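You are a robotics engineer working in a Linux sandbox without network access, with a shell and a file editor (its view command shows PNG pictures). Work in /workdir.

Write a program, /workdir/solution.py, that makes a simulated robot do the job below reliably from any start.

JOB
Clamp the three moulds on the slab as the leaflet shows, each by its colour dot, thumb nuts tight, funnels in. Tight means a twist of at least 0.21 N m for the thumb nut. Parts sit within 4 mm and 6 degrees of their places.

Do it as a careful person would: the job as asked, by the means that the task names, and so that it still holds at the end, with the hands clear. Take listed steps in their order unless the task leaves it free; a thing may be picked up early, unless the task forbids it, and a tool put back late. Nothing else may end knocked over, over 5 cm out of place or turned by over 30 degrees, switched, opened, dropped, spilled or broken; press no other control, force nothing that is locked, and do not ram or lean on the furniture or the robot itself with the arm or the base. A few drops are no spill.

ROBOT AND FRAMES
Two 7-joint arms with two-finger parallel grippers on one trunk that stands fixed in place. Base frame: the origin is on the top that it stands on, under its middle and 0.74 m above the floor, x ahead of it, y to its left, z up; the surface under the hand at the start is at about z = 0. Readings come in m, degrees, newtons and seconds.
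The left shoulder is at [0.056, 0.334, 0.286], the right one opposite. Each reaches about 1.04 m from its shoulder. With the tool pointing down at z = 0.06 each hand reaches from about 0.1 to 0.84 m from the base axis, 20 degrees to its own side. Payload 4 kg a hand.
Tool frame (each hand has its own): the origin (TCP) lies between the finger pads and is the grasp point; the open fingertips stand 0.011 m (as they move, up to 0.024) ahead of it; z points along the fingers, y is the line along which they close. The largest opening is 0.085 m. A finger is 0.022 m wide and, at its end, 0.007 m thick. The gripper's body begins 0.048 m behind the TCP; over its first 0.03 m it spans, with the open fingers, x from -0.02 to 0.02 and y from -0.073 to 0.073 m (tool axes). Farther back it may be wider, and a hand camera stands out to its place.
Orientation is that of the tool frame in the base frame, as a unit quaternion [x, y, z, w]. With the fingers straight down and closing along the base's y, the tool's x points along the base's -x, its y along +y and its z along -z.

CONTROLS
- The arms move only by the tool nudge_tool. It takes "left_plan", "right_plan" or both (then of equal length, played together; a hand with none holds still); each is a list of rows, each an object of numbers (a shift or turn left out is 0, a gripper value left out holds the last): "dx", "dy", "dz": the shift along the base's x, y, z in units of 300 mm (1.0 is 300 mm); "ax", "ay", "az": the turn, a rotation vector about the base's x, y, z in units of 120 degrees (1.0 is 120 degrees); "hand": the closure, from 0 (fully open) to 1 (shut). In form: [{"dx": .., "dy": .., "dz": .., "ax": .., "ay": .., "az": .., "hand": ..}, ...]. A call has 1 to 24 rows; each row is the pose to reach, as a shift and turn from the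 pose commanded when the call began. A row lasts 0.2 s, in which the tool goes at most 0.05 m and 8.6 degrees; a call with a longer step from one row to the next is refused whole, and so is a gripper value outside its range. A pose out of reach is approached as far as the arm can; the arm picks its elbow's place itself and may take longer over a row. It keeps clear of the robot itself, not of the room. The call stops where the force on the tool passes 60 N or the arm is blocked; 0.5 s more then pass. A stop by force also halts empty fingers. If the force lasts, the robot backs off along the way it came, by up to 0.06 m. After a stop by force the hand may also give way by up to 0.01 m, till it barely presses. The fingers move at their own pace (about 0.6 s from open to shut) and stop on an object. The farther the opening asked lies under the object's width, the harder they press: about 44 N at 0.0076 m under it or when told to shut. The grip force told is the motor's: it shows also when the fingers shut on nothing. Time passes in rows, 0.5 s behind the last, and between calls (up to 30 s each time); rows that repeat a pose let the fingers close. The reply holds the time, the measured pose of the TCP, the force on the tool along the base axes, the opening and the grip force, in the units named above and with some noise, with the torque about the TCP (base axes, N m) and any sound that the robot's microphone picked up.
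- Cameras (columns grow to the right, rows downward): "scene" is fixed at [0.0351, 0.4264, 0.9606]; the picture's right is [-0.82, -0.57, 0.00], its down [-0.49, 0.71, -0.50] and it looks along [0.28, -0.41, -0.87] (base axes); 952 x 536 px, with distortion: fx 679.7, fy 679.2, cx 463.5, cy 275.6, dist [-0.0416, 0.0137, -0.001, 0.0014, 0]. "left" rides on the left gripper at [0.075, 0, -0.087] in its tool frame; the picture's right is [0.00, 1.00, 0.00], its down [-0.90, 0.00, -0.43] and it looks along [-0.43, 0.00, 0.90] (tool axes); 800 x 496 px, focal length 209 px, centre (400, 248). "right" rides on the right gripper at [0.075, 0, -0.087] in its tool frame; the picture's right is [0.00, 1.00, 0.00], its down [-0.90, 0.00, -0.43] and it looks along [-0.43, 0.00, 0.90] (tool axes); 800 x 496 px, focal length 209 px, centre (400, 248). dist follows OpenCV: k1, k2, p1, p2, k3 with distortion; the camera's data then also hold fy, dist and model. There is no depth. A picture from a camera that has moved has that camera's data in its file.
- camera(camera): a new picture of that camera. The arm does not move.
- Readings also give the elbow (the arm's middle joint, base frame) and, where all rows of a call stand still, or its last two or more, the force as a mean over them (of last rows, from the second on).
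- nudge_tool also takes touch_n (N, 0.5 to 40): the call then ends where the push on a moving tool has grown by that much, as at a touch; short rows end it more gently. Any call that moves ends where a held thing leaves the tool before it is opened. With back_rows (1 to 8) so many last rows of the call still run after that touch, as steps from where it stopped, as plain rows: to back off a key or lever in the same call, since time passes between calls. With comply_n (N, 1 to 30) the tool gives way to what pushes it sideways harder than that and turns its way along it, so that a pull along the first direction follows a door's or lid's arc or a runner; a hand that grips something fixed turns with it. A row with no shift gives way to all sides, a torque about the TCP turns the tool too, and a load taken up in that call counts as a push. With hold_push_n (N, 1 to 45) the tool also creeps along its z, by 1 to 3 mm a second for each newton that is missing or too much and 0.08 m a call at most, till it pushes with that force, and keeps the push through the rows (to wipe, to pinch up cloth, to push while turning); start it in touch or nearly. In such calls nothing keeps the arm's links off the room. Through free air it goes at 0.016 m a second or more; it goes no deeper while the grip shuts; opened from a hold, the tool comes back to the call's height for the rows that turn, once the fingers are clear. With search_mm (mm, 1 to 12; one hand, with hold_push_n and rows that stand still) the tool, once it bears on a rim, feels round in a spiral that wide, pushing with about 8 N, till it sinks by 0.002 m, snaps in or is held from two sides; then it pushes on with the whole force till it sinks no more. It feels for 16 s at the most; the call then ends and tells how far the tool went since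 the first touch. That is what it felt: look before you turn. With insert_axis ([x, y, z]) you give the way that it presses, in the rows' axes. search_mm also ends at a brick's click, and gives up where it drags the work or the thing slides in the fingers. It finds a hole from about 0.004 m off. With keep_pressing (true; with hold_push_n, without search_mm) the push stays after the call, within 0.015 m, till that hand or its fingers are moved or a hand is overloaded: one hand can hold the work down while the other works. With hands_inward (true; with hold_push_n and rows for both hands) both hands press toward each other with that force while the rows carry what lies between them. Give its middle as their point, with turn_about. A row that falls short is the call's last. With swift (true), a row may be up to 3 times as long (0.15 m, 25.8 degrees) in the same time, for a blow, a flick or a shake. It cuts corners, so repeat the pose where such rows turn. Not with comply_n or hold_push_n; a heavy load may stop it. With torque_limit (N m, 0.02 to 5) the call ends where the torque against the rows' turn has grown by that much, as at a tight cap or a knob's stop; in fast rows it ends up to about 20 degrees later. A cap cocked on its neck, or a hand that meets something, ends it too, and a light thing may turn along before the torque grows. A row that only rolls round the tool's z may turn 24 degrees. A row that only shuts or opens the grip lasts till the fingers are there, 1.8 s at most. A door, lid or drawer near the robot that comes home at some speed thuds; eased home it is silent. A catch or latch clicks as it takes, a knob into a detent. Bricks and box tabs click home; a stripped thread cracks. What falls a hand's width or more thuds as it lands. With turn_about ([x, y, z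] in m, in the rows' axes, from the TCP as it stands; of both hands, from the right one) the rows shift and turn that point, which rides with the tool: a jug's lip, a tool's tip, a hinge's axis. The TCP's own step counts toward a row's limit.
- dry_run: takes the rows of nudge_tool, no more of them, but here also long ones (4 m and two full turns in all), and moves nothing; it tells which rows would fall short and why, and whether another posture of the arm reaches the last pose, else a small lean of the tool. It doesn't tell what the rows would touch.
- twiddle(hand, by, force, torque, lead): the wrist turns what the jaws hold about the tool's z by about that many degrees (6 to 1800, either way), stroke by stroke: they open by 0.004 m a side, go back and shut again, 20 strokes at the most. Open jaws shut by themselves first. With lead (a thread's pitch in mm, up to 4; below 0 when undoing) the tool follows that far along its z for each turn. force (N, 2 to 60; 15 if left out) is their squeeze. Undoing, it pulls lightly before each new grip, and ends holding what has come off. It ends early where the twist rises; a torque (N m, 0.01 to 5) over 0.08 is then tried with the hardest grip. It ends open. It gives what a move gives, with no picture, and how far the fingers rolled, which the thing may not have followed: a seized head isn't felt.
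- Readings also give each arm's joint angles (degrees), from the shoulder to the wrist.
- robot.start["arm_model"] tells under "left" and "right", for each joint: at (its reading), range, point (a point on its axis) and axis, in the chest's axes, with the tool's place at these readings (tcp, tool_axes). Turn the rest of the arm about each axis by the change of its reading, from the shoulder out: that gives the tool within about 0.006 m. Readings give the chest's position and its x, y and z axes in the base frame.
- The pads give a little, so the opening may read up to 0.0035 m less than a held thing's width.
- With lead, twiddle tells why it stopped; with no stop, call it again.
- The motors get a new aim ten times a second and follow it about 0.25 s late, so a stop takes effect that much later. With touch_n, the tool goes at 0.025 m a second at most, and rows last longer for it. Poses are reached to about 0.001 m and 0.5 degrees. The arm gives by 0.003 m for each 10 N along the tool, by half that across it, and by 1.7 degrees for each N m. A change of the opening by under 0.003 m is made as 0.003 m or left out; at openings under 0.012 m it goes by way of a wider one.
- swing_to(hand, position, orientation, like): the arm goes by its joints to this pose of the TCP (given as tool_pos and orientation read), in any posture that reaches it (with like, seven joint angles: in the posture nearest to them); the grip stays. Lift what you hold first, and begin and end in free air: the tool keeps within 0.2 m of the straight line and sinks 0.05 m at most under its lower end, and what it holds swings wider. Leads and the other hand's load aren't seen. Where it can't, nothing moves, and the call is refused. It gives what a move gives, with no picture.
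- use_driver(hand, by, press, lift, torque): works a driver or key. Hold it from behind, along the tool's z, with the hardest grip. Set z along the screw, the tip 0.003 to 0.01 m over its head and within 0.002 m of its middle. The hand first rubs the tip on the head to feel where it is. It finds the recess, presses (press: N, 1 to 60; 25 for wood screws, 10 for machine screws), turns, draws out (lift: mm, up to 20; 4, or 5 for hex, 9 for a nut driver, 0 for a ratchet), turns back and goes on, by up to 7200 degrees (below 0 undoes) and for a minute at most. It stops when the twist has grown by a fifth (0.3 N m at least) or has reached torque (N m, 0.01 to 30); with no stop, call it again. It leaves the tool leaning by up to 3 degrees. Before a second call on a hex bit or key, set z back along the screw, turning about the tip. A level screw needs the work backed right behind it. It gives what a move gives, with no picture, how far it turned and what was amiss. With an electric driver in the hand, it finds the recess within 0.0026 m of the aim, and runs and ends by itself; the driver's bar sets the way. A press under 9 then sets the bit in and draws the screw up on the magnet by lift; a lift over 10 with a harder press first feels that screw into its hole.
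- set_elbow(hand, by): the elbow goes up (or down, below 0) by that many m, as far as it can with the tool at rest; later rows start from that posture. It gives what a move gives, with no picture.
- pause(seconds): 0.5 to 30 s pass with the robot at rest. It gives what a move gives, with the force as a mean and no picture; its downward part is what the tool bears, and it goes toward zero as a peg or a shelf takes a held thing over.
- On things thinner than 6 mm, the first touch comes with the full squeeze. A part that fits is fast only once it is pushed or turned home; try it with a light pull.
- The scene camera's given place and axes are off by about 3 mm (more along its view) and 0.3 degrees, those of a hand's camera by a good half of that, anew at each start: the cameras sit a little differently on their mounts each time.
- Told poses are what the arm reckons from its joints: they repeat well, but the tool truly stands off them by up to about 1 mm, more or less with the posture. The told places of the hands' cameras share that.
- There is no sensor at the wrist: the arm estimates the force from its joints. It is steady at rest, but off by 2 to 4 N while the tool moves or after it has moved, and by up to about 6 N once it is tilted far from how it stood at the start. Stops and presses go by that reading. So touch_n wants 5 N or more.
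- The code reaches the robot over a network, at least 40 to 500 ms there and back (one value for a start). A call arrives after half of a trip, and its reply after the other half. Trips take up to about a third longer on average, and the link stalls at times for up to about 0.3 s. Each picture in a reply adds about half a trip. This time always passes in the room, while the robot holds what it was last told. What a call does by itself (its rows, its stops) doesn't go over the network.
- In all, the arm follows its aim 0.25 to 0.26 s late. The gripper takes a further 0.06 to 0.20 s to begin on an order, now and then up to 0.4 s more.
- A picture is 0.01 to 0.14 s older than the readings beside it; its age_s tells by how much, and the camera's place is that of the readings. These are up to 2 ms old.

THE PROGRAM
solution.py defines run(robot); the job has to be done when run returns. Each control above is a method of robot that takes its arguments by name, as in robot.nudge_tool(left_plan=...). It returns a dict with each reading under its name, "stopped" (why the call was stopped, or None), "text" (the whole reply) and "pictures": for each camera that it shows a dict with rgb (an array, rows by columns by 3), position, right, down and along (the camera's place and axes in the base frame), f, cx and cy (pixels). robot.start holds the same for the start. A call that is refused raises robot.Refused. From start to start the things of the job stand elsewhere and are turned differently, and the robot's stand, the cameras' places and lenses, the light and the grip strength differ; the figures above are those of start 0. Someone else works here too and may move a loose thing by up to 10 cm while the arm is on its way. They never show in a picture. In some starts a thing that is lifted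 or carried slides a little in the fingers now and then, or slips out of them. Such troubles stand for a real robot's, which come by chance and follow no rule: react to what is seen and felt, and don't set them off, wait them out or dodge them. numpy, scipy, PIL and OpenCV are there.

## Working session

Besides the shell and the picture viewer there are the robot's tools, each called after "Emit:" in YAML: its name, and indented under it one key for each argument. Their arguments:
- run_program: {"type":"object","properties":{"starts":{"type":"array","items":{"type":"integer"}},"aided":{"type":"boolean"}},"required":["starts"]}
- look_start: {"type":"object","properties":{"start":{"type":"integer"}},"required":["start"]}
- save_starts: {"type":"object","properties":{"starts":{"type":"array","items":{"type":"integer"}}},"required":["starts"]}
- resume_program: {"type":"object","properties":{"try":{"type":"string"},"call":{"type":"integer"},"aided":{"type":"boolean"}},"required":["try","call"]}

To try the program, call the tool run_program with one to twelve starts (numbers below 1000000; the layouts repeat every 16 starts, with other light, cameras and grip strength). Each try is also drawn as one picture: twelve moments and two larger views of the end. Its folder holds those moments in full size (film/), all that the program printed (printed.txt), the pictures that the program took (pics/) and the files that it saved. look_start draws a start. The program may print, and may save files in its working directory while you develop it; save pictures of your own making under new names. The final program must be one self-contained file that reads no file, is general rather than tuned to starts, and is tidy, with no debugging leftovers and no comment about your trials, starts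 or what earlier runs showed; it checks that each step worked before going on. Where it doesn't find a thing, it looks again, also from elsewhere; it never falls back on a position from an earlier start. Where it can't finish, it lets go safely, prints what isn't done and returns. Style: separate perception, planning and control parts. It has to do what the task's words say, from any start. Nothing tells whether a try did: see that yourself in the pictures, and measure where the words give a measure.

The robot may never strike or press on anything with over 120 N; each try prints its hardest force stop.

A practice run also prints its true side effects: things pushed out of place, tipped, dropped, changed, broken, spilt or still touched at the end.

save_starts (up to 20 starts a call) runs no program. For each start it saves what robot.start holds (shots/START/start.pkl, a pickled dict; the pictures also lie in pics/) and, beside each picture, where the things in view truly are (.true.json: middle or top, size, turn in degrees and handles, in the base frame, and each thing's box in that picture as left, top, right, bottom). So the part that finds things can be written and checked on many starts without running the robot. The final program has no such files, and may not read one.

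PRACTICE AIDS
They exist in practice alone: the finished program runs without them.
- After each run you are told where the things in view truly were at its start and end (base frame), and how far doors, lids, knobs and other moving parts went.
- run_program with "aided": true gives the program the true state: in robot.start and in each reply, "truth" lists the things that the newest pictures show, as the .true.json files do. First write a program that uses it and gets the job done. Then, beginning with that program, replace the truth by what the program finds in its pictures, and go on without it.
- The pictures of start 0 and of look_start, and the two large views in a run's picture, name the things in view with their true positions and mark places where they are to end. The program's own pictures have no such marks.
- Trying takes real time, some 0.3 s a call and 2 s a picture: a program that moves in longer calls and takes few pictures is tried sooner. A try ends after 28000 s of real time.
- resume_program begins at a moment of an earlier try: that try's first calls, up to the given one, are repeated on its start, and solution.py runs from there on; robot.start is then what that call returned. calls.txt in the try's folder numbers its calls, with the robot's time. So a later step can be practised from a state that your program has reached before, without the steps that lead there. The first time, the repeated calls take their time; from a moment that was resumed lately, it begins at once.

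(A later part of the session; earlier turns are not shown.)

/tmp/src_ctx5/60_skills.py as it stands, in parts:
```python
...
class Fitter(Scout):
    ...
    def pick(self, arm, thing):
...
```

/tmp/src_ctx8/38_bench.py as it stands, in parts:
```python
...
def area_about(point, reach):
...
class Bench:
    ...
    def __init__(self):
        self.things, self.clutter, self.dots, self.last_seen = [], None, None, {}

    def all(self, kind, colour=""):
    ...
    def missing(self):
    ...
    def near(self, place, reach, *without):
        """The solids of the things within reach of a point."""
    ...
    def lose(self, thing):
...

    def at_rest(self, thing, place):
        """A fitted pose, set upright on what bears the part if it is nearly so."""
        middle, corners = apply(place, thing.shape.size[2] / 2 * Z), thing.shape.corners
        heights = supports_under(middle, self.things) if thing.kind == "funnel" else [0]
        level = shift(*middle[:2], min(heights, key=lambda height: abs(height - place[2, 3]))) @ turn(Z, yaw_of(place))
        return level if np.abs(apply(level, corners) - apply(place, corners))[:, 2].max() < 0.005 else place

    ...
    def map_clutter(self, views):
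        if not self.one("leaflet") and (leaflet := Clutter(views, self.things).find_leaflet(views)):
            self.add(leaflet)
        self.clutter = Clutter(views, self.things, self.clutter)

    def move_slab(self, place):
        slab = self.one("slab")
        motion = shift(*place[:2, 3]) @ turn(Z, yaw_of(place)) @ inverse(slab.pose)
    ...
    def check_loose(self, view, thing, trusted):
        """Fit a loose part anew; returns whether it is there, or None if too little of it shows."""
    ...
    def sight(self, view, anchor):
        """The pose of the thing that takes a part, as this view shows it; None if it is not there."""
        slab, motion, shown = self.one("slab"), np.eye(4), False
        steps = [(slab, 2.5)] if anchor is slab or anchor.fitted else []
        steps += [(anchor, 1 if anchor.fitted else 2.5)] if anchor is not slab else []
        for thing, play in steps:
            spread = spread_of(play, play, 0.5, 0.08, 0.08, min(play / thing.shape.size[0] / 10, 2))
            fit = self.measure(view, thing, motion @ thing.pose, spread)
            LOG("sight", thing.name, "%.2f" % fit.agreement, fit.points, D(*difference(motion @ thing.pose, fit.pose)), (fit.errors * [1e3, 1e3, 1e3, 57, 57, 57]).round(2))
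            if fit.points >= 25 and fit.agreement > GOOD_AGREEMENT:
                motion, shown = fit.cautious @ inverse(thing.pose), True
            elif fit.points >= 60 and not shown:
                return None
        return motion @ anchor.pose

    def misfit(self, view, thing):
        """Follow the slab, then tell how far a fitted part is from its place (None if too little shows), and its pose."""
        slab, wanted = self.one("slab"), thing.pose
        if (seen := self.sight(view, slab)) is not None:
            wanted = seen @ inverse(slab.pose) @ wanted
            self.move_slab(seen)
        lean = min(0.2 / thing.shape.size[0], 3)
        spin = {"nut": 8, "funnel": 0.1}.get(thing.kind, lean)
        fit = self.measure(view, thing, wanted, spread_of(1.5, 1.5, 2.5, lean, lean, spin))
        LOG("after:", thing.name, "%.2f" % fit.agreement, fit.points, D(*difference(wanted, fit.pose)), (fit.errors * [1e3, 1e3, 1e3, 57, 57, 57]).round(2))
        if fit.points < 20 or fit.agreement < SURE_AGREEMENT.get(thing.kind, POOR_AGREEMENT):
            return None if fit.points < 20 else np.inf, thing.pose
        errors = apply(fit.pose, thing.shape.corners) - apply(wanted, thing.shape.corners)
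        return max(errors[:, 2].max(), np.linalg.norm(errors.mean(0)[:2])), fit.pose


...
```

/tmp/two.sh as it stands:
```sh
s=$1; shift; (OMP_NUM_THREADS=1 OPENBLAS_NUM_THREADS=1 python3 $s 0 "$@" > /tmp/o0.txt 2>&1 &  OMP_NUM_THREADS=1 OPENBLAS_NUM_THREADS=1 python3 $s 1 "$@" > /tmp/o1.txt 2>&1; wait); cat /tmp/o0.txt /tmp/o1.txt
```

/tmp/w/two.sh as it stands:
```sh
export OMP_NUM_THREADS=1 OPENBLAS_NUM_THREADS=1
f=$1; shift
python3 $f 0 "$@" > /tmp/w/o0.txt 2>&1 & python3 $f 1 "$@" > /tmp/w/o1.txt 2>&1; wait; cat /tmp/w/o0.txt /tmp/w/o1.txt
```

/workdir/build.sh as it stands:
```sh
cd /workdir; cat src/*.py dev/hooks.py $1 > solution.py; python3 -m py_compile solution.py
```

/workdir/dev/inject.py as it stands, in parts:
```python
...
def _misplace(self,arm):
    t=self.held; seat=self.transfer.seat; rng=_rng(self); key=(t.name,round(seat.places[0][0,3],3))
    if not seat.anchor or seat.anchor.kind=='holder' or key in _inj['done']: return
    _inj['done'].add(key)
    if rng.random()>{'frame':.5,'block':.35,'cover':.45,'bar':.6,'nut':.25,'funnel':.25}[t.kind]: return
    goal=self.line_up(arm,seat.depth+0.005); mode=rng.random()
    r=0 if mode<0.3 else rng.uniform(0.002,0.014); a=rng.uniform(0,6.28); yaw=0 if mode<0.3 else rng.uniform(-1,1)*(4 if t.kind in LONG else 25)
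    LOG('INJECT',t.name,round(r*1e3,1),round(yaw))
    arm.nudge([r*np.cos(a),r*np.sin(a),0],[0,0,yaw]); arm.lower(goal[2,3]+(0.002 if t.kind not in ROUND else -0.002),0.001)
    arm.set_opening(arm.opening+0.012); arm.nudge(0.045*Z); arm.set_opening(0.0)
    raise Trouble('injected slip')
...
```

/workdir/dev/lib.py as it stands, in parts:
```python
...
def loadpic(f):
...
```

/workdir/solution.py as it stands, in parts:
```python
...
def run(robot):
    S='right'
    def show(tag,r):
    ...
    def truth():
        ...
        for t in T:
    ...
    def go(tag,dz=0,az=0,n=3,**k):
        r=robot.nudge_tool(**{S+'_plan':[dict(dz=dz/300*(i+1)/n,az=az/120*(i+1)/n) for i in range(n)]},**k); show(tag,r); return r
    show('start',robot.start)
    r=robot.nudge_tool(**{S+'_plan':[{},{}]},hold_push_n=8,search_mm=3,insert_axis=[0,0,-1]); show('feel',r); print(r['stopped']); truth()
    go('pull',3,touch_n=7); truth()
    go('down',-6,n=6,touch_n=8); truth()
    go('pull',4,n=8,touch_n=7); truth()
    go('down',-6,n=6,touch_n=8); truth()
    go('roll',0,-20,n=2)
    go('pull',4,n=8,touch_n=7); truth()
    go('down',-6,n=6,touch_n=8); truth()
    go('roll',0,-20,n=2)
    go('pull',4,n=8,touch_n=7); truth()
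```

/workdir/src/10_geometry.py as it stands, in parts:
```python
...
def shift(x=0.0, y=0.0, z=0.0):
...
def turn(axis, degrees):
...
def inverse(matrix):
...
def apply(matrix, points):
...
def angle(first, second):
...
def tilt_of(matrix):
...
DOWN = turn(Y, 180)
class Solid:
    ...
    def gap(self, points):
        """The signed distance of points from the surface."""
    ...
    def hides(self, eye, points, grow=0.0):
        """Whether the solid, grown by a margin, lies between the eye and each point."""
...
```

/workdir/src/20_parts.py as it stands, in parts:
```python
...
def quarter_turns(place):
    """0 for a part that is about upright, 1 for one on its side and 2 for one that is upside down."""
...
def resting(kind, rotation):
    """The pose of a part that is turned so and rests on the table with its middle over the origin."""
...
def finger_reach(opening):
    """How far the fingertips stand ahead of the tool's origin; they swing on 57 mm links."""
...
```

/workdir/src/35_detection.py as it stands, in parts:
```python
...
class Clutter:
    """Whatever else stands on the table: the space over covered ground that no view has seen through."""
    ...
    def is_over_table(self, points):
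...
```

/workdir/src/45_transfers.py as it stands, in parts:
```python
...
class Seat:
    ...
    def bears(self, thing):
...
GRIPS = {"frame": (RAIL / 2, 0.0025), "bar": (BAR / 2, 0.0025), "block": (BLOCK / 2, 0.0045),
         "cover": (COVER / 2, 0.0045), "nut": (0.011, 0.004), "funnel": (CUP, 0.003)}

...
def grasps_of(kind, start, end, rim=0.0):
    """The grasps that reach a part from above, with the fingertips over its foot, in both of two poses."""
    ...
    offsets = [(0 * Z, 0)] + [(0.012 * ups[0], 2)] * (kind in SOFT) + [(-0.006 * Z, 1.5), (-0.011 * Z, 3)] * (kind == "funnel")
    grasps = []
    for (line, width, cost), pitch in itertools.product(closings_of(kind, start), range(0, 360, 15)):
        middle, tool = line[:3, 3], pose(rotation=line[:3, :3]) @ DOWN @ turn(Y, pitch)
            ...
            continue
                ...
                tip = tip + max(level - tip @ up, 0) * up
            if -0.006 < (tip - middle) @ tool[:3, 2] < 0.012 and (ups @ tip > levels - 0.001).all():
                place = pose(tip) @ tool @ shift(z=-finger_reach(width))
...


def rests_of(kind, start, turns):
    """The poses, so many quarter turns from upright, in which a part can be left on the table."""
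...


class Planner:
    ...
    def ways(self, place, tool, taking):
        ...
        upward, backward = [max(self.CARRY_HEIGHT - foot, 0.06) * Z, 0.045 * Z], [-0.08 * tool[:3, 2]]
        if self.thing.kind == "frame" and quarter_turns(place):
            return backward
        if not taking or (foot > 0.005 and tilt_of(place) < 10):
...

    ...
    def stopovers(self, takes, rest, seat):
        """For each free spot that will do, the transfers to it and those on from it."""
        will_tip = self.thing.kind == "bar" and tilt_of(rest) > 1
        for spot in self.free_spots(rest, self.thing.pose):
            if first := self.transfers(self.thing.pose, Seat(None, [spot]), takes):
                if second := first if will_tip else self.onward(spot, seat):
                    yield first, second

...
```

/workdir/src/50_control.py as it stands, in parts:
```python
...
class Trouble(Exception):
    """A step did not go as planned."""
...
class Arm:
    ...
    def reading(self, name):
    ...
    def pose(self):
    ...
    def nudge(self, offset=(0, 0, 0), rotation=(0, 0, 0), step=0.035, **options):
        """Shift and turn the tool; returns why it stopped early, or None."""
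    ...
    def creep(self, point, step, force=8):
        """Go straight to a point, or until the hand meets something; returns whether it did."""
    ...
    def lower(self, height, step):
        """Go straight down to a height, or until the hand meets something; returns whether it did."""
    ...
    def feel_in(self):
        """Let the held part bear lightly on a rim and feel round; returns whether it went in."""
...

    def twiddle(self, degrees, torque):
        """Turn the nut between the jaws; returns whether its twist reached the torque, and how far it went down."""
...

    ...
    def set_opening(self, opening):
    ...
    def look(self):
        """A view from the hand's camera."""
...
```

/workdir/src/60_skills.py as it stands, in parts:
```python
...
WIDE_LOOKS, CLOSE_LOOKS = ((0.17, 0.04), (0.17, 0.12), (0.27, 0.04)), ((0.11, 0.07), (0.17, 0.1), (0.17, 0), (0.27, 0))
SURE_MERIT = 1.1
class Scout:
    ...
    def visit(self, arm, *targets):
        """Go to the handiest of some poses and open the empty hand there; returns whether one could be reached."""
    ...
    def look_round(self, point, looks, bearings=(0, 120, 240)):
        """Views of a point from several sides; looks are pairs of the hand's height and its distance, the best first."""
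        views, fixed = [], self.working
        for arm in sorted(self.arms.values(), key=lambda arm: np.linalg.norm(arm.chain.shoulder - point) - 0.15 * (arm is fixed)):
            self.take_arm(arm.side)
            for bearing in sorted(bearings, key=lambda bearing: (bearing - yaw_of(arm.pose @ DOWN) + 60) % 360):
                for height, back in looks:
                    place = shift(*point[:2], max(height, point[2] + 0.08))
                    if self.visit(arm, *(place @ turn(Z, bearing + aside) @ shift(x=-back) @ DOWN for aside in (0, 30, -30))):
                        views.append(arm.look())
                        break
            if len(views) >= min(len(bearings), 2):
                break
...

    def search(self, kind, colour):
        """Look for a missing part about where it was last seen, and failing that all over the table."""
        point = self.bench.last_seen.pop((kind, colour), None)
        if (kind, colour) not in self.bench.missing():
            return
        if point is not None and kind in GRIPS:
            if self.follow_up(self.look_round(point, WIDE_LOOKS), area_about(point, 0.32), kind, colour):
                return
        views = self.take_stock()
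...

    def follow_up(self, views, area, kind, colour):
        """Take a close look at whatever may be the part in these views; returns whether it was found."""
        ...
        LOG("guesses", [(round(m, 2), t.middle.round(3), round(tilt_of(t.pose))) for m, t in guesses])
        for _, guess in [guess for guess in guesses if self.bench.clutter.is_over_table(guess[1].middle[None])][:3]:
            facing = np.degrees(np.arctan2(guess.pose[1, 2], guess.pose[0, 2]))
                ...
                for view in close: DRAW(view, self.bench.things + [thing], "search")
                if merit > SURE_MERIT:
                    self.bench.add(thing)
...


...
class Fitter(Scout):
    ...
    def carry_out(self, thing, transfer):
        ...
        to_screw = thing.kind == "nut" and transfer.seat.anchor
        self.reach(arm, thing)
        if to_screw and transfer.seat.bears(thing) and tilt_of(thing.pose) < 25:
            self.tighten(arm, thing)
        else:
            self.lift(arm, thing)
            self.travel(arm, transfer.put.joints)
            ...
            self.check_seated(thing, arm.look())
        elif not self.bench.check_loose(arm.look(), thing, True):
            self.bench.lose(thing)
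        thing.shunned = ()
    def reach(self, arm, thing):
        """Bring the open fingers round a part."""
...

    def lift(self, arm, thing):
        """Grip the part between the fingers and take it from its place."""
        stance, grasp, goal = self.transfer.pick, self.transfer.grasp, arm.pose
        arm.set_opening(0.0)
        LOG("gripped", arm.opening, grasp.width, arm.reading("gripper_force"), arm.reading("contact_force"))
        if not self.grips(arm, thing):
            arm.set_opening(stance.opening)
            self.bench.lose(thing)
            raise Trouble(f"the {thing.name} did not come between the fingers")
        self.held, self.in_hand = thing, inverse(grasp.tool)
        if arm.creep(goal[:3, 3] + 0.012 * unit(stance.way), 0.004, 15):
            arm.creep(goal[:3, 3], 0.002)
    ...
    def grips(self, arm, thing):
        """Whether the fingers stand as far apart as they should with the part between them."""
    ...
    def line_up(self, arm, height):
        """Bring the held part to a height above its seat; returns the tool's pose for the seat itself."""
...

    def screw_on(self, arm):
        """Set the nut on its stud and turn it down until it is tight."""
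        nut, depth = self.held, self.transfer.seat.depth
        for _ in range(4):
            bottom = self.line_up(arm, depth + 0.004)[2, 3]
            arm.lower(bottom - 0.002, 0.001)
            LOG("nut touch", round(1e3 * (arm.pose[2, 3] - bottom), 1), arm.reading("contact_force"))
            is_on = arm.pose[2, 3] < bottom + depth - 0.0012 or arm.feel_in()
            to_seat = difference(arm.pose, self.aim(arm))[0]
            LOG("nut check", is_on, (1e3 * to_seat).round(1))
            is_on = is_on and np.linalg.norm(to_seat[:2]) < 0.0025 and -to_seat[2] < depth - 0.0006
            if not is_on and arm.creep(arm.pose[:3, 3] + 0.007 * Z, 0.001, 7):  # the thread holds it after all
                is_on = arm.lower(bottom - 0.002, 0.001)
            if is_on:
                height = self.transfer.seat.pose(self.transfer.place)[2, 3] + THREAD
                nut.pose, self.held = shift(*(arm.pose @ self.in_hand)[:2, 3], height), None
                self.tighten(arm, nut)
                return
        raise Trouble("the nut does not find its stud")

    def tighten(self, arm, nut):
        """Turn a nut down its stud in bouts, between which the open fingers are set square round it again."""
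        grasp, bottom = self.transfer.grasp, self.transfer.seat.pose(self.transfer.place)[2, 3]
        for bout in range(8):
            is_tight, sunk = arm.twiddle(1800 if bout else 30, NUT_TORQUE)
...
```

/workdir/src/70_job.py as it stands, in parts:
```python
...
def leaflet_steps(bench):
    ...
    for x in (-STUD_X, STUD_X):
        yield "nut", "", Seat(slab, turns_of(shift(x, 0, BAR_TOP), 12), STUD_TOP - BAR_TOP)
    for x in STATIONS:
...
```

```bash
cd /workdir; rm -rf /tmp/src_ctx9; cp -r src /tmp/src_ctx9; python3 - <<'E'
def sub(f,a,b):
    s=open('src/'+f).read(); assert s.count(a)==1,(f,a,s.count(a)); open('src/'+f,'w').write(s.replace(a,b))
f='60_skills.py'
sub(f,'''        self.reach(arm, thing)
        if to_screw and transfer.seat.bears(thing) and tilt_of(thing.pose) < 25:
            self.tighten(arm, thing)
''','''        self.reach(arm, thing)
        self.grip(arm, thing)
        if to_screw and transfer.seat.bears(thing) and arm.is_held_down():
            self.tighten(arm)
''')
sub(f,'''        elif not self.bench.check_loose(arm.look(), thing, True):
''','''        elif will_tip(thing.kind, thing.pose) or not self.bench.check_loose(arm.look(), thing, True):
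''')
sub(f,'''    def lift(self, arm, thing):
        """Grip the part between the fingers and take it from its place."""
        stance, grasp, goal = self.transfer.pick, self.transfer.grasp, arm.pose
        arm.set_opening(0.0)
        LOG("gripped", arm.opening, grasp.width, arm.reading("gripper_force"), arm.reading("contact_force"))
        if not self.grips(arm, thing):
            arm.set_opening(stance.opening)
            self.bench.lose(thing)
            raise Trouble(f"the {thing.name} did not come between the fingers")
        self.held, self.in_hand = thing, inverse(grasp.tool)
''','''    def grip(self, arm, thing):
        arm.set_opening(0.0)
        LOG("gripped", arm.opening, self.transfer.grasp.width, arm.reading("gripper_force"), arm.reading("contact_force"))
        if not self.grips(arm, thing):
            arm.set_opening(self.transfer.pick.opening)
            self.bench.lose(thing)
            raise Trouble(f"the {thing.name} did not come between the fingers")
        self.held, self.in_hand = thing, inverse(self.transfer.grasp.tool)

    def lift(self, arm, thing):
        """Take the gripped part from its place."""
        stance, goal = self.transfer.pick, arm.pose
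''')
s=open('src/'+f).read(); a=s.index('    def screw_on'); b=s.index('        for bout in range(8):')
s=s[:a]+'''    def screw_on(self, arm):
        """Set the nut on its stud and start it, without letting go until the thread holds it; then tighten it."""
        depth = self.transfer.seat.depth
        for attempt in range(5):
            bottom = self.line_up(arm, depth + 0.004)[2, 3]
            arm.lower(bottom - 0.002, 0.001)
            LOG("nut touch", round(1e3 * (arm.pose[2, 3] - bottom), 1), arm.reading("contact_force"))
            if attempt or arm.pose[2, 3] > bottom + depth - 0.0012:
                arm.feel_in()
            for degrees in (20, -45):
                arm.nudge(rotation=degrees * Z)
            if arm.is_held_down():
                self.tighten(arm)
                return
            arm.nudge(0.003 * Z)
        raise Trouble("the nut does not find its stud")

    def tighten(self, arm):
        """Turn the held nut down its stud in bouts, between which the open fingers are set square round it again."""
        nut, grasp, bottom = self.held, self.transfer.grasp, self.transfer.seat.pose(self.transfer.place)[2, 3]
        middle = (arm.pose @ self.in_hand)[:3, 3]
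        nut.pose, self.held = shift(*middle[:2], nut.pose[2, 3] if nut.studied_on_stud else bottom + THREAD), None
'''+s[b:]
open('src/'+f,'w').write(s)
E
grep -n "THREAD" src/*.py
```

```text
src/20_parts.py:15:LEAD, THREAD = 0.00125, 0.0076  # how far a nut goes down in one turn, and in all
src/60_skills.py:395:        nut.pose, self.held = shift(*middle[:2], nut.pose[2, 3] if nut.studied_on_stud else bottom + THREAD), None
```

```bash
cd /workdir; python3 - <<'E'
s=open('solution.py').read()
s=s[:s.index("    show('start'")]+'''    show('start',robot.start)
    def feel():
        r=robot.nudge_tool(**{S+'_plan':[{},{}]},hold_push_n=8,search_mm=3,insert_axis=[0,0,-1]); show('feel',r)
    feel()
    go('pull a',4,n=5,touch_n=7); go('pull b',4,n=5,touch_n=7)
    go('down',-10,n=10,touch_n=8); feel()
    go('roll',0,20,n=3); go('roll',0,-45,n=7); truth()
    go('pull a',4,n=5,touch_n=7); go('pull b',4,n=5,touch_n=7); go('pull c',4,n=5,touch_n=7)
    for i in range(6): go('plain',2,n=2)
    truth()
    go('back',-12,n=12)
'''
open('solution.py','w').write(s)
E
```

```text
(no output)
```

Emit:
resume_program:
  try: "023_start265"
  call: 507
  aided: true

```text
start 265: the program ran to its end; ended at 916 s after 19 calls; force stops 0; side effects: knob is still touched; picture: runs/026_start265/film.png
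truly, at the start (base frame, m): clamping slab middle [0.264, -0.016, 0.045], turned -93.0 degrees; pocket frame middle [0.136, 0.013, 0.023], turned 93.0 degrees; clamp bar middle [0.309, -0.233, 0.006], turned -2.0 degrees; pink mould block middle [0.402, 0.016, 0.015], turned 163.0 degrees; pink mould cover middle [0.311, 0.199, 0.011], turned -50.0 degrees; small funnel middle [0.238, -0.383, 0.022], turned 18.0 degrees; blue mould block middle [0.41, 0.198, 0.015], turned 142.0 degrees; blue mould cover middle [0.341, 0.327, 0.011], turned 118.0 degrees; small funnel middle [0.295, -0.281, 0.012], turned -79.0 degrees; yellow mould block middle [0.484, 0.393, 0.015], turned -143.0 degrees; yellow mould cover middle [0.188, 0.227, 0.011], turned -111.0 degrees; small funnel middle [0.413, -0.295, 0.033], turned -80.0 degrees; thumb nut middle [0.249, -0.442, 0.009], turned 122.0 degrees; thumb nut middle [0.329, -0.395, 0.009], turned 86.0 degrees; funnel holder middle [0.354, -0.306, 0.014], turned -80.0 degrees; leaflet middle [0.601, 0.014, 0.133], turned -97.0 degrees
truly, at the end (base frame, m): clamping slab middle [0.263, -0.016, 0.045], turned -93.0 degrees; pocket frame middle [0.263, -0.015, 0.045], turned 87.0 degrees; clamp bar middle [0.263, -0.015, 0.074], turned 87.0 degrees; pink mould block middle [0.266, 0.044, 0.037], turned -93.0 degrees; pink mould cover middle [0.266, 0.045, 0.057], turned -93.0 degrees; blue mould block middle [0.263, -0.015, 0.037], turned 86.0 degrees; blue mould cover middle [0.263, -0.016, 0.057], turned 87.0 degrees; small funnel middle [0.295, -0.281, 0.012], turned -79.0 degrees; yellow mould block middle [0.26, -0.075, 0.037], turned -93.0 degrees; yellow mould cover middle [0.26, -0.075, 0.057], turned 87.0 degrees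; thumb nut middle [0.27, 0.106, 0.096], turned 99.0 degrees; leaflet middle [0.601, 0.014, 0.133], turned -97.0 degrees; funnel holder middle [0.354, -0.306, 0.014], turned -80.0 degrees
start [269.3 107.1 118. ] [-0.6, 0.6, 1.3] [-0.01, -0.03, 0.3] 0.0296 82.7 stopped in row 12 (right hand): the force on the tool changed by as much as was asked; the 
feel [269.8 106.2 114.8] [-2.7, -2.3, 9.5] [-0.26, 0.1, 0.13] 0.0284 81.2  
pull a [269.8 106.2 114.8] [-2.0, -0.2, 2.9] [-0.04, 0.11, 0.2] 0.0284 80.4  
pull b [270.2 105.9 118.7] [0.6, 1.7, -0.8] [-0.31, 0.06, 0.03] 0.0284 80.3  
down [270.1 106.2 114.7] [1.0, 0.7, 1.5] [-0.11, 0.08, 0.2] 0.0284 80.3 stopped in row 8 (right hand): the force on the tool changed by as much as was asked; the  
feel [269.8 105.5 114.9] [1.5, 2.2, 1.7] [-0.19, 0.21, 0.09] 0.0284 80.1 stopped in row 2 (right hand): it sank and bears again, or is held from two sides; the com 
roll [269.6 105.6 114.9] [0.4, 1.2, 1.4] [-0.09, 0.12, 0.09] 0.0284 96.3  
roll [269.7 106.6 114.9] [3.1, 4.0, -1.0] [-0.18, 0.69, 0.14] 0.0287 59.1  
    thumb nut [0.271, 0.106, 0.096] 99.0 0
pull a [269.5 106.6 115. ] [1.1, 2.8, 1.8] [-0.35, 0.39, 0.07] 0.0287 59.0 stopped in row 5 (right hand): the force on the tool changed by as much as was asked; the  
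pull b [269.5 106.6 115. ] [1.5, 2.6, 2.5] [-0.39, 0.45, 0.08] 0.0287 59.1 stopped in row 5 (right hand): the force on the tool changed by as much as was asked; the  
pull c [269.6 106.7 115. ] [1.6, 2.7, 1.9] [-0.34, 0.4, 0.07] 0.0287 59.3 stopped in row 5 (right hand): the force on the tool changed by as much as was asked; the  
plain [269.6 106.6 115. ] [2.8, 5.4, -1.4] [-0.44, 0.64, 0.12] 0.0287 59.4  
plain [269.  106.4 115. ] [1.9, 5.5, -4.8] [-0.27, 0.47, 0.14] 0.0287 59.3  
plain [268.8 106.2 115.5] [-0.7, 5.7, -9.8] [-0.03, 0.17, 0.13] 0.0287 59.3  
plain [268.8 105.8 116.7] [1.0, 5.9, -9.5] [0.05, 0.38, 0.05] 0.0287 59.3  
plain [268.6 105.3 117.7] [1.3, 5.2, -10.3] [0.07, 0.37, 0.07] 0.0287 59.3  
plain [268.6 104.7 119.1] [0.9, 4.4, -10.5] [0.16, 0.29, 0.06] 0.0287 59.2  
    thumb nut [0.27, 0.104, 0.1] 99.0 1
back [268.6 106.4 115. ] [-1.7, 3.1, 3.5] [-0.3, 0.33, 0.21] 0.0287 59.1
```

```bash
cd /workdir; python3 - <<'E'
def sub(f,a,b):
    s=open('src/'+f).read(); assert s.count(a)==1,(f,a,s.count(a)); open('src/'+f,'w').write(s.replace(a,b))
f='60_skills.py'
sub(f,'''arm.is_held_down():
            self.tighten(arm)
        else:''','''arm.holds_fast():
            self.tighten(arm, thing.pose[2, 3])
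        else:''')
sub(f,'''            if arm.is_held_down():
                self.tighten(arm)
                return
            arm.nudge(0.003 * Z)
''','''            if arm.holds_fast():
                self.tighten(arm, self.transfer.seat.pose(self.transfer.place)[2, 3] + THREAD)
                return
            LOG("NUT NOT FAST")
''')
sub(f,'''    def tighten(self, arm):
        """Turn the held nut down its stud in bouts, between which the open fingers are set square round it again."""
''','''    def tighten(self, arm, height):
        """Turn the held nut down from a height in bouts, between which the open fingers are set square round it again."""
''')
sub(f,'''        middle = (arm.pose @ self.in_hand)[:3, 3]
        nut.pose, self.held = shift(*middle[:2], nut.pose[2, 3] if nut.studied_on_stud else bottom + THREAD), None
''','''        nut.pose, self.held = shift(*(arm.pose @ self.in_hand)[:2, 3], height), None
''')
sub('50_control.py','''    def twiddle(self''','''    def holds_fast(self):
        """Try what the fingers hold with two light pulls, the first of which may only take off a push."""
        height = self.pose[2, 3]
        for _ in range(2):
            self.creep(self.pose[:3, 3] + 0.004 * Z, 0.001, 7)
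        LOG("pull", round(1e3 * (self.pose[2, 3] - height), 1))
        return self.pose[2, 3] - height < 0.0025

    def twiddle(self''')
# clear sight for close looks
sub(f,'''        views, fixed = [], self.working
''','''        views, fixed = [], self.working
        screens = [solid for solid in self.bench.near(point, 0.2) if solid.gap(point) > 0.005]

        def has_sight(tool):
            return not any(solid.hides(apply(tool, CAMERA_MOUNT[:3, 3]), point[None], 0.002)[0] for solid in screens)

''')
sub(f,'''                for height, back in looks:
                    place = shift(*point[:2], max(height, point[2] + 0.08))
                    if self.visit(arm, *(place @ turn(Z, bearing + aside) @ shift(x=-back) @ DOWN for aside in (0, 30, -30))):
                        views.append(arm.look())
                        break
''','''                options = [[shift(*point[:2], max(height, point[2] + 0.08)) @ turn(Z, bearing + aside) @ shift(x=-back) @ DOWN
                            for aside in (0, 30, -30)] for height, back in looks]
                if any(self.visit(arm, *tools) for tools in [filter(has_sight, tools) for tools in options] + options[:1]):
                    views.append(arm.look())
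''')
sub(f,'''if self.bench.clutter.is_over_table(guess[1].middle[None])][:3]:''','''if self.bench.has_room_at(guess[1].middle)][:3]:''')
sub(f,'''                if merit > SURE_MERIT:''','''                if merit > SURE_MERIT and self.bench.has_room_at(thing.middle):''')
sub(f,'''        point = self.bench.last_seen.pop((kind, colour), None)
        if (kind, colour) not in self.bench.missing():
            return
        if point is not None and kind in GRIPS:
            if self.follow_up(self.look_round(point, WIDE_LOOKS), area_about(point, 0.32), kind, colour):
''','''        point = self.bench.last_seen.pop((kind, colour), None)
        if (kind, colour) not in self.bench.missing():
            return
        if point is not None and kind in GRIPS:
            if self.follow_up(self.look_round(point, WIDE_LOOKS), area_about(point, 0.32), kind, colour):
''')
f='38_bench.py'
sub(f,'''        self.things, self.clutter, self.dots, self.last_seen = [], None, None, {}
''','''        self.things, self.dots, self.last_seen = [], None, {}
        self.clutter = self.scenery = None  # the latter was mapped while no part was missing
''')
sub(f,'''    def at_rest(self''','''    def has_room_at(self, point):
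        """Whether a lost part can have come to lie there: over the table, and not within something that stands on it."""
        return self.clutter.is_over_table(point[None]) and not (self.scenery and self.scenery.gap(point[None])[0] < -0.006)

    def at_rest(self''')
sub(f,'''        self.clutter = Clutter(views, self.things, self.clutter)
''','''        self.clutter = Clutter(views, self.things, self.clutter)
        if not self.missing():
            self.scenery = self.clutter
''')
sub(f,'''            elif fit.points >= 60 and not shown:
''','''            elif fit.points >= 60 and (not shown or fit.agreement < POOR_AGREEMENT):
''')
sub(f,'''        return max(errors[:, 2].max(), np.linalg.norm(errors.mean(0)[:2])), fit.pose''','''        return max(errors[:, 2].max(), -errors[:, 2].mean() - 0.002, np.linalg.norm(errors.mean(0)[:2])), fit.pose''')
f='45_transfers.py'
sub(f,'''def rests_of(kind''','''def will_tip(kind, place):
    return kind == "bar" and 45 < tilt_of(place) < 135


def rests_of(kind''')
sub(f,'''        will_tip = self.thing.kind == "bar" and tilt_of(rest) > 1
''','')
sub(f,'first if will_tip else','first if will_tip(self.thing.kind, spot) else')
sub(f,'''        if self.thing.kind == "frame" and quarter_turns(place):
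''','''        if (self.thing.kind == "frame" and quarter_turns(place)) or (will_tip(self.thing.kind, place) and not taking):
''')
sub(f,'''            if -0.006 < (tip - middle) @ tool[:3, 2] < 0.012 and''','''            if least_depth < (tip - middle) @ tool[:3, 2] < 0.012 and''')
sub(f,'''    grasps = []
    for (line, width, cost), pitch''','''    grasps, least_depth = [], 0.0 if kind == "nut" else -0.006  # by which the fingertips pass the middle
    for (line, width, cost), pitch''')
E
sed -n 1,60p src/10_geometry.py | grep -n "def " ; grep -n "def gap" -A12 src/10_geometry.py;  grep -n "def hides" -A16 src/10_geometry.py
```

```text
8:def pose(position=(0, 0, 0), rotation=np.eye(3)):
14:def shift(x=0.0, y=0.0, z=0.0):
18:def turn(axis, degrees):
22:def unit(vector):
27:def inverse(matrix):
31:def apply(matrix, points):
35:def twist(step):
40:def difference(start, end):
46:def between(start, end, share):
52:def distance(first, second):
56:def angle(first, second):
60:def yaw_of(matrix):
104:    def gap(self, points):
105-        """The signed distance of points from the surface."""
106-        local = np.abs(self.local(points))
107-        if self.is_round:
108-            over = np.stack([np.hypot(local[..., 0], local[..., 1]), local[..., 2]], -1) - self.half[1:]
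109-        else:
110-            over = local - self.half
111-        return np.linalg.norm(np.maximum(over, 0), axis=-1) + np.minimum(over.max(-1), 0)
112-
113-    def hides(self, eye, points, grow=0.0):
114-        """Whether the solid, grown by a margin, lies between the eye and each point."""
115-        enter, leave = self.crossing(eye, points, grow)
116-        return np.maximum(enter, 0) < np.minimum(leave, 1)
113:    def hides(self, eye, points, grow=0.0):
114-        """Whether the solid, grown by a margin, lies between the eye and each point."""
115-        enter, leave = self.crossing(eye, points, grow)
116-        return np.maximum(enter, 0) < np.minimum(leave, 1)
117-
118-    def crossing(self, eye, points, grow=0.0):
119-        """At what shares of the way from the eye to each point the line enters and leaves the solid."""
120-        start, half = self.local(eye), self.half + grow
121-        ray = self.local(points) - start
122-        ray[np.abs(ray) < 1e-9] = 1e-9
123-        first, second = (-half - start) / ray, (half - start) / ray
124-        enter, leave = np.minimum(first, second), np.maximum(first, second)
125-        if self.is_round:
126-            square = (ray[:, :2] ** 2).sum(1)
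127-            middle = -(ray[:, :2] @ start[:2]) / square
128-            reach = middle ** 2 - (start[:2] @ start[:2] - half[0] ** 2) / square
129-            reach = np.sign(reach) * np.sqrt(np.abs(reach))
```

```bash
cd /workdir; cat /tmp/w/p1.py; cat /tmp/w/f2.py
```

```text
__name__='x'
exec(open('/tmp/w/f2.py').read())
part=int(sys.argv[1]); only=[int(a) for a in sys.argv[2:]]
KINDS=['frame','block','cover','bar','nut','funnel']
PR={'frame':[.5,.2,.2,.1],'block':[.5,.1,.1,.3],'cover':[.5,.12,.13,.25],'bar':[.7,.3],'nut':[.6,.2,.2],'funnel':[0,.65,.1,.25]}
def case(n):
    rng=np.random.default_rng(n); s=160+rng.integers(16); kind=KINDS[n%6]; b,ch,parks=bench_of(s)
    skip=rng.integers({'block':3,'cover':3,'nut':2,'funnel':3}.get(kind,1))
    for t,seat in steps(b):
        if t.kind==kind and seat.anchor.kind!='holder':
            if skip==0: break
            skip-=1
        t.pose=seat.pose(seat.places[0]); t.fitted=seat.anchor.kind!='holder'
    slab=b.one('slab'); goal=seat.pose(seat.places[0]); others=[o for o in b.things if o is not t]
    obst=solids_of(others)+TRUNK+[c.column for c in ch.values()]
    pts0=np.vstack([t.shape.surface[::2,:3],t.shape.corners])
    for _ in range(300):
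        u=min(rng.uniform(0.1,1.3),1); xy=(1-u)*t.middle[:2]+u*goal[:2,3]+rng.normal(0,0.045 if kind in LONG else 0.06,2)
        ri=rng.choice(len(PR[kind]),p=PR[kind]); yaw=yaw_of(goal)+rng.normal(0,25) if kind in LONG else rng.uniform(0,360)
        rest=turn(Z,yaw)@resting(kind,RESTS[kind][ri]@turn(Z,rng.uniform(0,360)*(kind in ROUND)))
        on=slab.solids()[0].gap(np.r_[xy,0.01])<-0.012
        d=unit(np.r_[rng.normal(size=2),0])
        for k in range(1 if on else 25):
            p=shift(*xy,SLAB_TOP*on)@pose(d*0.002*k)@rest; pts=apply(p,pts0)
            if min(o.gap(pts).min() for o in obst)>-0.0002 and b.clutter.gap(pts).min()>0 and b.clutter.is_over_table(pts):
                t.pose=p; return s,b,ch,parks,t,seat,ri,on,k
for n in (only or range(1000))[part::2]:
    s,b,ch,parks,t,seat,ri,on,k=case(n); m=t.middle.round(3)
    print(n,s,t.kind,ri,'slab' if on else 'touch' if k else 'free',m,go(b,ch,parks,t,seat),flush=True)
exec(open('/tmp/t7.py').read().split('for s in map')[0])
def state(f):
    d=pickle.load(open(f,'rb')); b=Bench(); b.things=[Thing(*t) for t in d['things']]; b.dots=d['dots']
    c=Clutter.__new__(Clutter); c.ground=grid(WORK_AREA,c.CELL); c.heights=d['heights']; c.table=d['table']; c.measure(); b.clutter=c
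    ch={k:Chain(d['model'][k],np.array(d['chest'])) for k in('left','right')}
    return b,ch,d['parks'],d
def go(b,ch,parks,t,seat):
    out=[]
    for k in range(5):
        t0=time.time(); P=Planner(b,ch,parks,dict(parks),t); tr=P.direct(seat) or P.relay(seat)
        if tr is None: out.append('FAIL %.0fs'%(time.time()-t0)); break
        t.pose=tr.seat.pose(tr.place)
        out.append('%s w%.0f at%s c%.1f l%d/%d ->t%.0f %.0fs'%(tr.side[0],tr.grasp.width*1e3,(1e3*apply(tr.grasp.tool,finger_reach(tr.grasp.width)*Z)).round().astype(int).tolist(),tr.cost,angle(tr.pick.tool[:3,2],-Z)+.5,angle(tr.put.tool[:3,2],-Z)+.5,tilt_of(t.pose),time.time()-t0))
        if tr.seat is seat: break
        if t.kind=="bar": t.pose=pose(t.middle*[1,1,0])@turn(Z,yaw_of(t.pose))
    return '; '.join(out)
if __name__=='__main__':
  part=int(sys.argv[1]); rng=np.random.default_rng(part)
  if part==0:
    b,ch,parks,d=state('/workdir/runs/021_start245/s007.pkl'); t=b.one('frame')
    for sg in (108,-108):
        t.pose=shift(0.157,-0.018)@turn(Z,144)@resting('frame',turn(X,sg))
        print(sg,t.pose[:3,2].round(2),go(b,ch,parks,t,next_step(b)[2]),flush=True)
  for s in ((161,163,166),(168,170,172,174))[part]:
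    for ri in (1,2,3):
        b,ch,parks=bench_of(s); t=b.one('frame'); t.pose=pose(t.middle*[1,1,0])@turn(Z,yaw_of(t.pose))@resting('frame',RESTS['frame'][ri])
        print(s,ri,go(b,ch,parks,t,next_step(b)[2]),flush=True)
```

```bash
cd /workdir; timeout 550 bash /tmp/w/two.sh /tmp/w/p1.py $(python3 -c "
l=[]
for i in range(36): l+= [6*i+4]
for i in range(24): l+=[6*i+3]
print(*l)") | grep -v "nut 0 \|bar 0 " | cut -c1-260
```

```text
4 171 nut 1 touch [0.391 0.033 0.013] l w30 at[4, -3, 11] c3.9 l30/0 ->t90 22s; l w30 at[1, 1, 12] c5.9 l45/45 ->t0 10s; r w30 at[0, 0, 4] c0.5 l0/0 ->t0 2s
16 168 nut 1 free [0.449 0.085 0.013] l w30 at[-5, 2, 11] c3.9 l30/0 ->t90 21s; l w30 at[0, 1, 12] c5.6 l45/45 ->t0 11s; l w30 at[0, 0, 4] c0.5 l0/0 ->t0 4s
28 170 nut 2 touch [ 0.212 -0.1    0.008] FAIL 53s
64 168 nut 1 free [ 0.334 -0.219  0.013] l w30 at[9, 2, 11] c0.6 l0/0 ->t90 18s; l w30 at[1, 0, 12] c5.7 l45/45 ->t0 10s; l w30 at[0, 0, 4] c0.5 l0/0 ->t0 4s
88 168 nut 1 touch [0.173 0.083 0.014] l w30 at[-7, 8, 3] c14.0 l64/60 ->t90 25s; l w30 at[0, -2, 12] c5.8 l45/45 ->t0 10s; r w30 at[0, 0, 4] c0.5 l0/0 ->t0 3s
100 172 nut 2 free [ 0.372 -0.116  0.008] FAIL 63s
124 174 nut 1 free [ 0.155 -0.115  0.014] r w30 at[1, -2, 12] c6.6 l45/45 ->t0 9s; r w30 at[0, 0, 4] c0.4 l0/0 ->t0 1s
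136 175 nut 2 free [ 0.452 -0.318  0.008] FAIL 55s
160 160 nut 1 free [ 0.208 -0.131  0.014] l w30 at[-1, 1, 13] c8.3 l21/21 ->t90 14s; l w30 at[-2, -1, 12] c5.9 l45/45 ->t0 13s; l w30 at[0, 0, 4] c0.6 l0/0 ->t0 3s
172 165 nut 2 free [0.146 0.046 0.009] FAIL 50s
196 164 nut 2 free [ 0.152 -0.192  0.008] FAIL 42s
208 174 nut 2 free [ 0.14  -0.022  0.009] FAIL 46s
27 160 bar 1 free [ 0.352 -0.204  0.016] r w12 at[0, -8, 6] c6.3 l0/32 ->t122 4s; r w32 at[0, 0, 3] c0.4 l0/0 ->t0 1s
51 166 bar 1 free [ 0.276 -0.013  0.016] r w12 at[2, -6, 4] c6.7 l15/35 ->t122 5s; l w32 at[-30, 0, 3] c2.1 l0/0 ->t0 1s
63 167 bar 1 touch [0.359 0.033 0.016] r w12 at[0, 7, 6] c8.9 l0/32 ->t122 7s; r w32 at[0, 0, 3] c0.5 l0/0 ->t0 1s
75 170 bar 1 touch [ 0.354 -0.058  0.016] r w12 at[0, -8, 6] c6.4 l0/32 ->t122 5s; r w32 at[0, 0, 3] c0.6 l0/0 ->t0 1s
111 167 bar 1 free [ 0.48  -0.159  0.016] l w12 at[0, -8, 6] c6.2 l0/32 ->t122 4s; r w32 at[0, 0, 3] c0.8 l0/0 ->t0 1s
46 168 nut 2 free [ 0.31  -0.098  0.008] FAIL 58s
58 168 nut 2 free [ 0.109 -0.043  0.008] FAIL 54s
94 160 nut 1 free [ 0.27  -0.399  0.014] r w30 at[6, 3, 9] c3.3 l15/15 ->t90 15s; l w30 at[2, 1, 12] c5.8 l45/45 ->t0 9s; r w30 at[0, 0, 4] c0.4 l0/0 ->t0 2s
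118 166 nut 1 free [0.123 0.214 0.014] r w30 at[-7, -1, 13] c4.4 l15/15 ->t90 20s; r w30 at[-2, 0, 12] c6.4 l45/45 ->t0 10s; r w30 at[0, 0, 4] c1.4 l0/0 ->t0 2s
130 171 nut 1 free [0.031 0.198 0.014] r w30 at[4, 0, 14] c6.9 l30/60 ->t0 31s; l w30 at[0, 0, 4] c0.7 l0/0 ->t0 3s
142 160 nut 1 free [ 0.307 -0.326  0.014] l w30 at[-4, 8, 17] c10.0 l52/45 ->t90 14s; r w30 at[-2, -4, 14] c6.6 l30/60 ->t0 15s; r w30 at[0, 0, 4] c0.4 l0/0 ->t0 5s
154 164 nut 2 free [ 0.164 -0.047  0.008] FAIL 72s
166 174 nut 2 touch [ 0.295 -0.229  0.008] FAIL 60s
9 166 bar 1 touch [0.407 0.005 0.016] r w12 at[0, -8, 6] c6.0 l0/32 ->t122 4s; r w32 at[0, 0, 3] c0.9 l0/0 ->t0 1s
45 174 bar 1 free [ 0.362 -0.089  0.016] r w12 at[0, -8, 6] c6.5 l0/32 ->t122 7s; r w32 at[0, 0, 3] c0.7 l0/0 ->t0 1s
129 168 bar 1 free [ 0.342 -0.011  0.016] l w12 at[0, -8, 6] c6.2 l0/32 ->t122 5s; r w32 at[0, 0, 3] c0.5 l0/0 ->t0 1s
```

```bash
cd /workdir; python3 - <<'E'
def sub(f,a,b):
    s=open('src/'+f).read(); assert s.count(a)==1,(f,a,s.count(a)); open('src/'+f,'w').write(s.replace(a,b))
f='45_transfers.py'
sub(f,'"nut": (0.011, 0.004)','"nut": (0.011, 0.0025)')
sub(f,'0.0 if kind == "nut" else -0.006','-0.001 if kind == "nut" else -0.006')
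sub('70_job.py','12), STUD_TOP - BAR_TOP)','12), STUD_TOP - BAR_TOP, 0.0015)')
E
cat > /tmp/w/n1.py <<'E'
exec(open('/workdir/dev/lib.py').read())
v,T=loadpic('/workdir/runs/023_start265/o076.pkl'); t=[t for t in T if t.kind=='nut' and tilt_of(t.pose)>45][0]
def rep(start,end):
    G=grasps_of('nut',start,end); seen=set()
    for g in sorted(G,key=lambda g:g.cost):
        tip=apply(g.tool,finger_reach(g.width)*Z); k=(round(angle((start@g.tool)[:3,2],-Z)),round(angle((end@g.tool)[:3,2],-Z)),round(1e3*(tip-0.011*Z)@g.tool[:3,2],1),round(g.cost,1))
        seen.add(k)
    print(sorted(seen,key=lambda k:k[3])[:12])
rep(t.pose,np.eye(4))
up=resting('nut',turn(Y,180))
for r in rests_of('nut',up,1)[:2]: rep(up,r)
E
python3 /tmp/w/n1.py; grep -n "rim" src/*.py | grep -v "^src/[23]"
```

```text
[(46, 45, np.float64(2.9), np.float64(4.9)), (31, 60, np.float64(4.3), np.float64(5.1)), (61, 30, np.float64(3.5), np.float64(5.2)), (48, 45, np.float64(-0.7), np.float64(8.1)), (62, 30, np.float64(0.9), np.float64(8.3)), (34, 60, np.float64(-0.2), np.float64(8.4))]
[(45, 45, np.float64(-0.6), np.float64(4.8)), (30, 60, np.float64(-0.9), np.float64(5.0)), (60, 30, np.float64(1.9), np.float64(5.0))]
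[(45, 45, np.float64(-0.6), np.float64(4.8)), (30, 60, np.float64(-0.9), np.float64(5.0)), (60, 30, np.float64(1.9), np.float64(5.0))]
src/45_transfers.py:10:    """Where a part goes: poses on an anchor (or on the table), how deep it slides in and how high a rim surrounds it."""
src/45_transfers.py:15:    rim: float = 0.0
src/45_transfers.py:93:def grasps_of(kind, start, end, rim=0.0):
src/45_transfers.py:96:    feet = (SHAPES[kind].corners @ ups.T).min(0) + [floor, max(floor, rim + 0.0025)]
src/45_transfers.py:179:        grasps = grasps_of(self.thing.kind, start, seat.pose(seat.places[0]), seat.rim)
src/50_control.py:129:        """Let the held part bear lightly on a rim and feel round; returns whether it went in."""
```

```bash
cd /workdir; timeout 400 bash /tmp/w/two.sh /tmp/w/p1.py 28 100 136 172 88 46 4 142 | cut -c1-260; sed -i "s/{'frame':.5,'block':.35,'cover':.45,'bar':.6,'nut':.25,'funnel':.25}/{'frame':.15,'block':.08,'cover':.12,'bar':.7,'nut':.6,'funnel':.2}/; s/u<0.7/u<0.15/g; s/u<0.2 /u<0.05 /" dev/inject.py; bash build.sh dev/inject.py; python3 dev/lint.py solution.py | grep -v "unused local"
```

```text
28 170 nut 2 touch [ 0.212 -0.1    0.008] l w30 at[0, 0, 14] c0.5 l0/0 ->t180 17s; l w30 at[3, 2, 7] c6.1 l45/45 ->t90 23s; l w30 at[3, 2, 10] c5.7 l45/45 ->t0 7s; l w30 at[0, 0, 3] c0.5 l0/0 ->t0 1s
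136 175 nut 2 free [ 0.452 -0.318  0.008] l w30 at[2, 2, 7] c6.1 l45/45 ->t90 15s; r w30 at[2, 2, 10] c5.9 l45/45 ->t0 12s; r w30 at[0, 0, 3] c0.5 l0/0 ->t0 2s
88 168 nut 1 touch [0.173 0.083 0.014] l w30 at[-6, 7, 8] c10.6 l64/30 ->t0 7s; r w30 at[0, 0, 3] c0.4 l0/0 ->t0 1s
4 171 nut 1 touch [0.391 0.033 0.013] l w30 at[4, -2, 11] c3.9 l30/0 ->t90 24s; l w30 at[2, 2, 10] c5.9 l45/45 ->t0 10s; r w30 at[0, 0, 3] c0.5 l0/0 ->t0 3s
100 172 nut 2 free [ 0.372 -0.116  0.008] l w30 at[-2, -2, 7] c6.4 l45/45 ->t90 13s; l w30 at[-2, -2, 10] c6.1 l45/45 ->t0 7s; l w30 at[0, 0, 3] c0.4 l0/0 ->t0 2s
172 165 nut 2 free [0.146 0.046 0.009] r w30 at[0, 0, 14] c2.8 l0/0 ->t180 16s; l w30 at[-2, 3, 7] c6.5 l45/45 ->t90 20s; l w30 at[-2, 3, 10] c5.9 l45/45 ->t0 8s; r w30 at[0, 0, 3] c0.6 l0/0 ->t0 3s
46 168 nut 2 free [ 0.31  -0.098  0.008] l w30 at[-3, 1, 7] c5.7 l45/45 ->t90 16s; l w30 at[-3, 1, 10] c5.8 l45/45 ->t0 11s; l w30 at[0, 0, 3] c0.6 l0/0 ->t0 3s
142 160 nut 1 free [ 0.307 -0.326  0.014] r w30 at[-5, 2, 13] c6.2 l33/15 ->t90 16s; r w30 at[-1, -3, 10] c6.0 l45/45 ->t0 8s; r w30 at[0, 0, 3] c0.5 l0/0 ->t0 2s
never used: ['_truth', 'run']
self/arm/bench attrs not defined: ['CARRY_HEIGHT', 'CELL', 'LEVELS', 'STEP', 'TALLEST']
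```

```bash
cd /workdir; grep -n "nut" /tmp/t7.py | cut -c1-200; grep -n '"nut"' src/70_job.py
```

```text
22:    for n,x in zip(b.all('nut'),(-STUD_X,STUD_X)): yield n,Seat(slab,turns_of(shift(x,0,BAR_TOP),12),0.012)
20:        yield "nut", "", Seat(slab, turns_of(shift(x, 0, BAR_TOP), 12), STUD_TOP - BAR_TOP, 0.0015)
63:    if things[0].studied and kind != "nut" and (place := seat.filled_by(things[0])) is not None:
```

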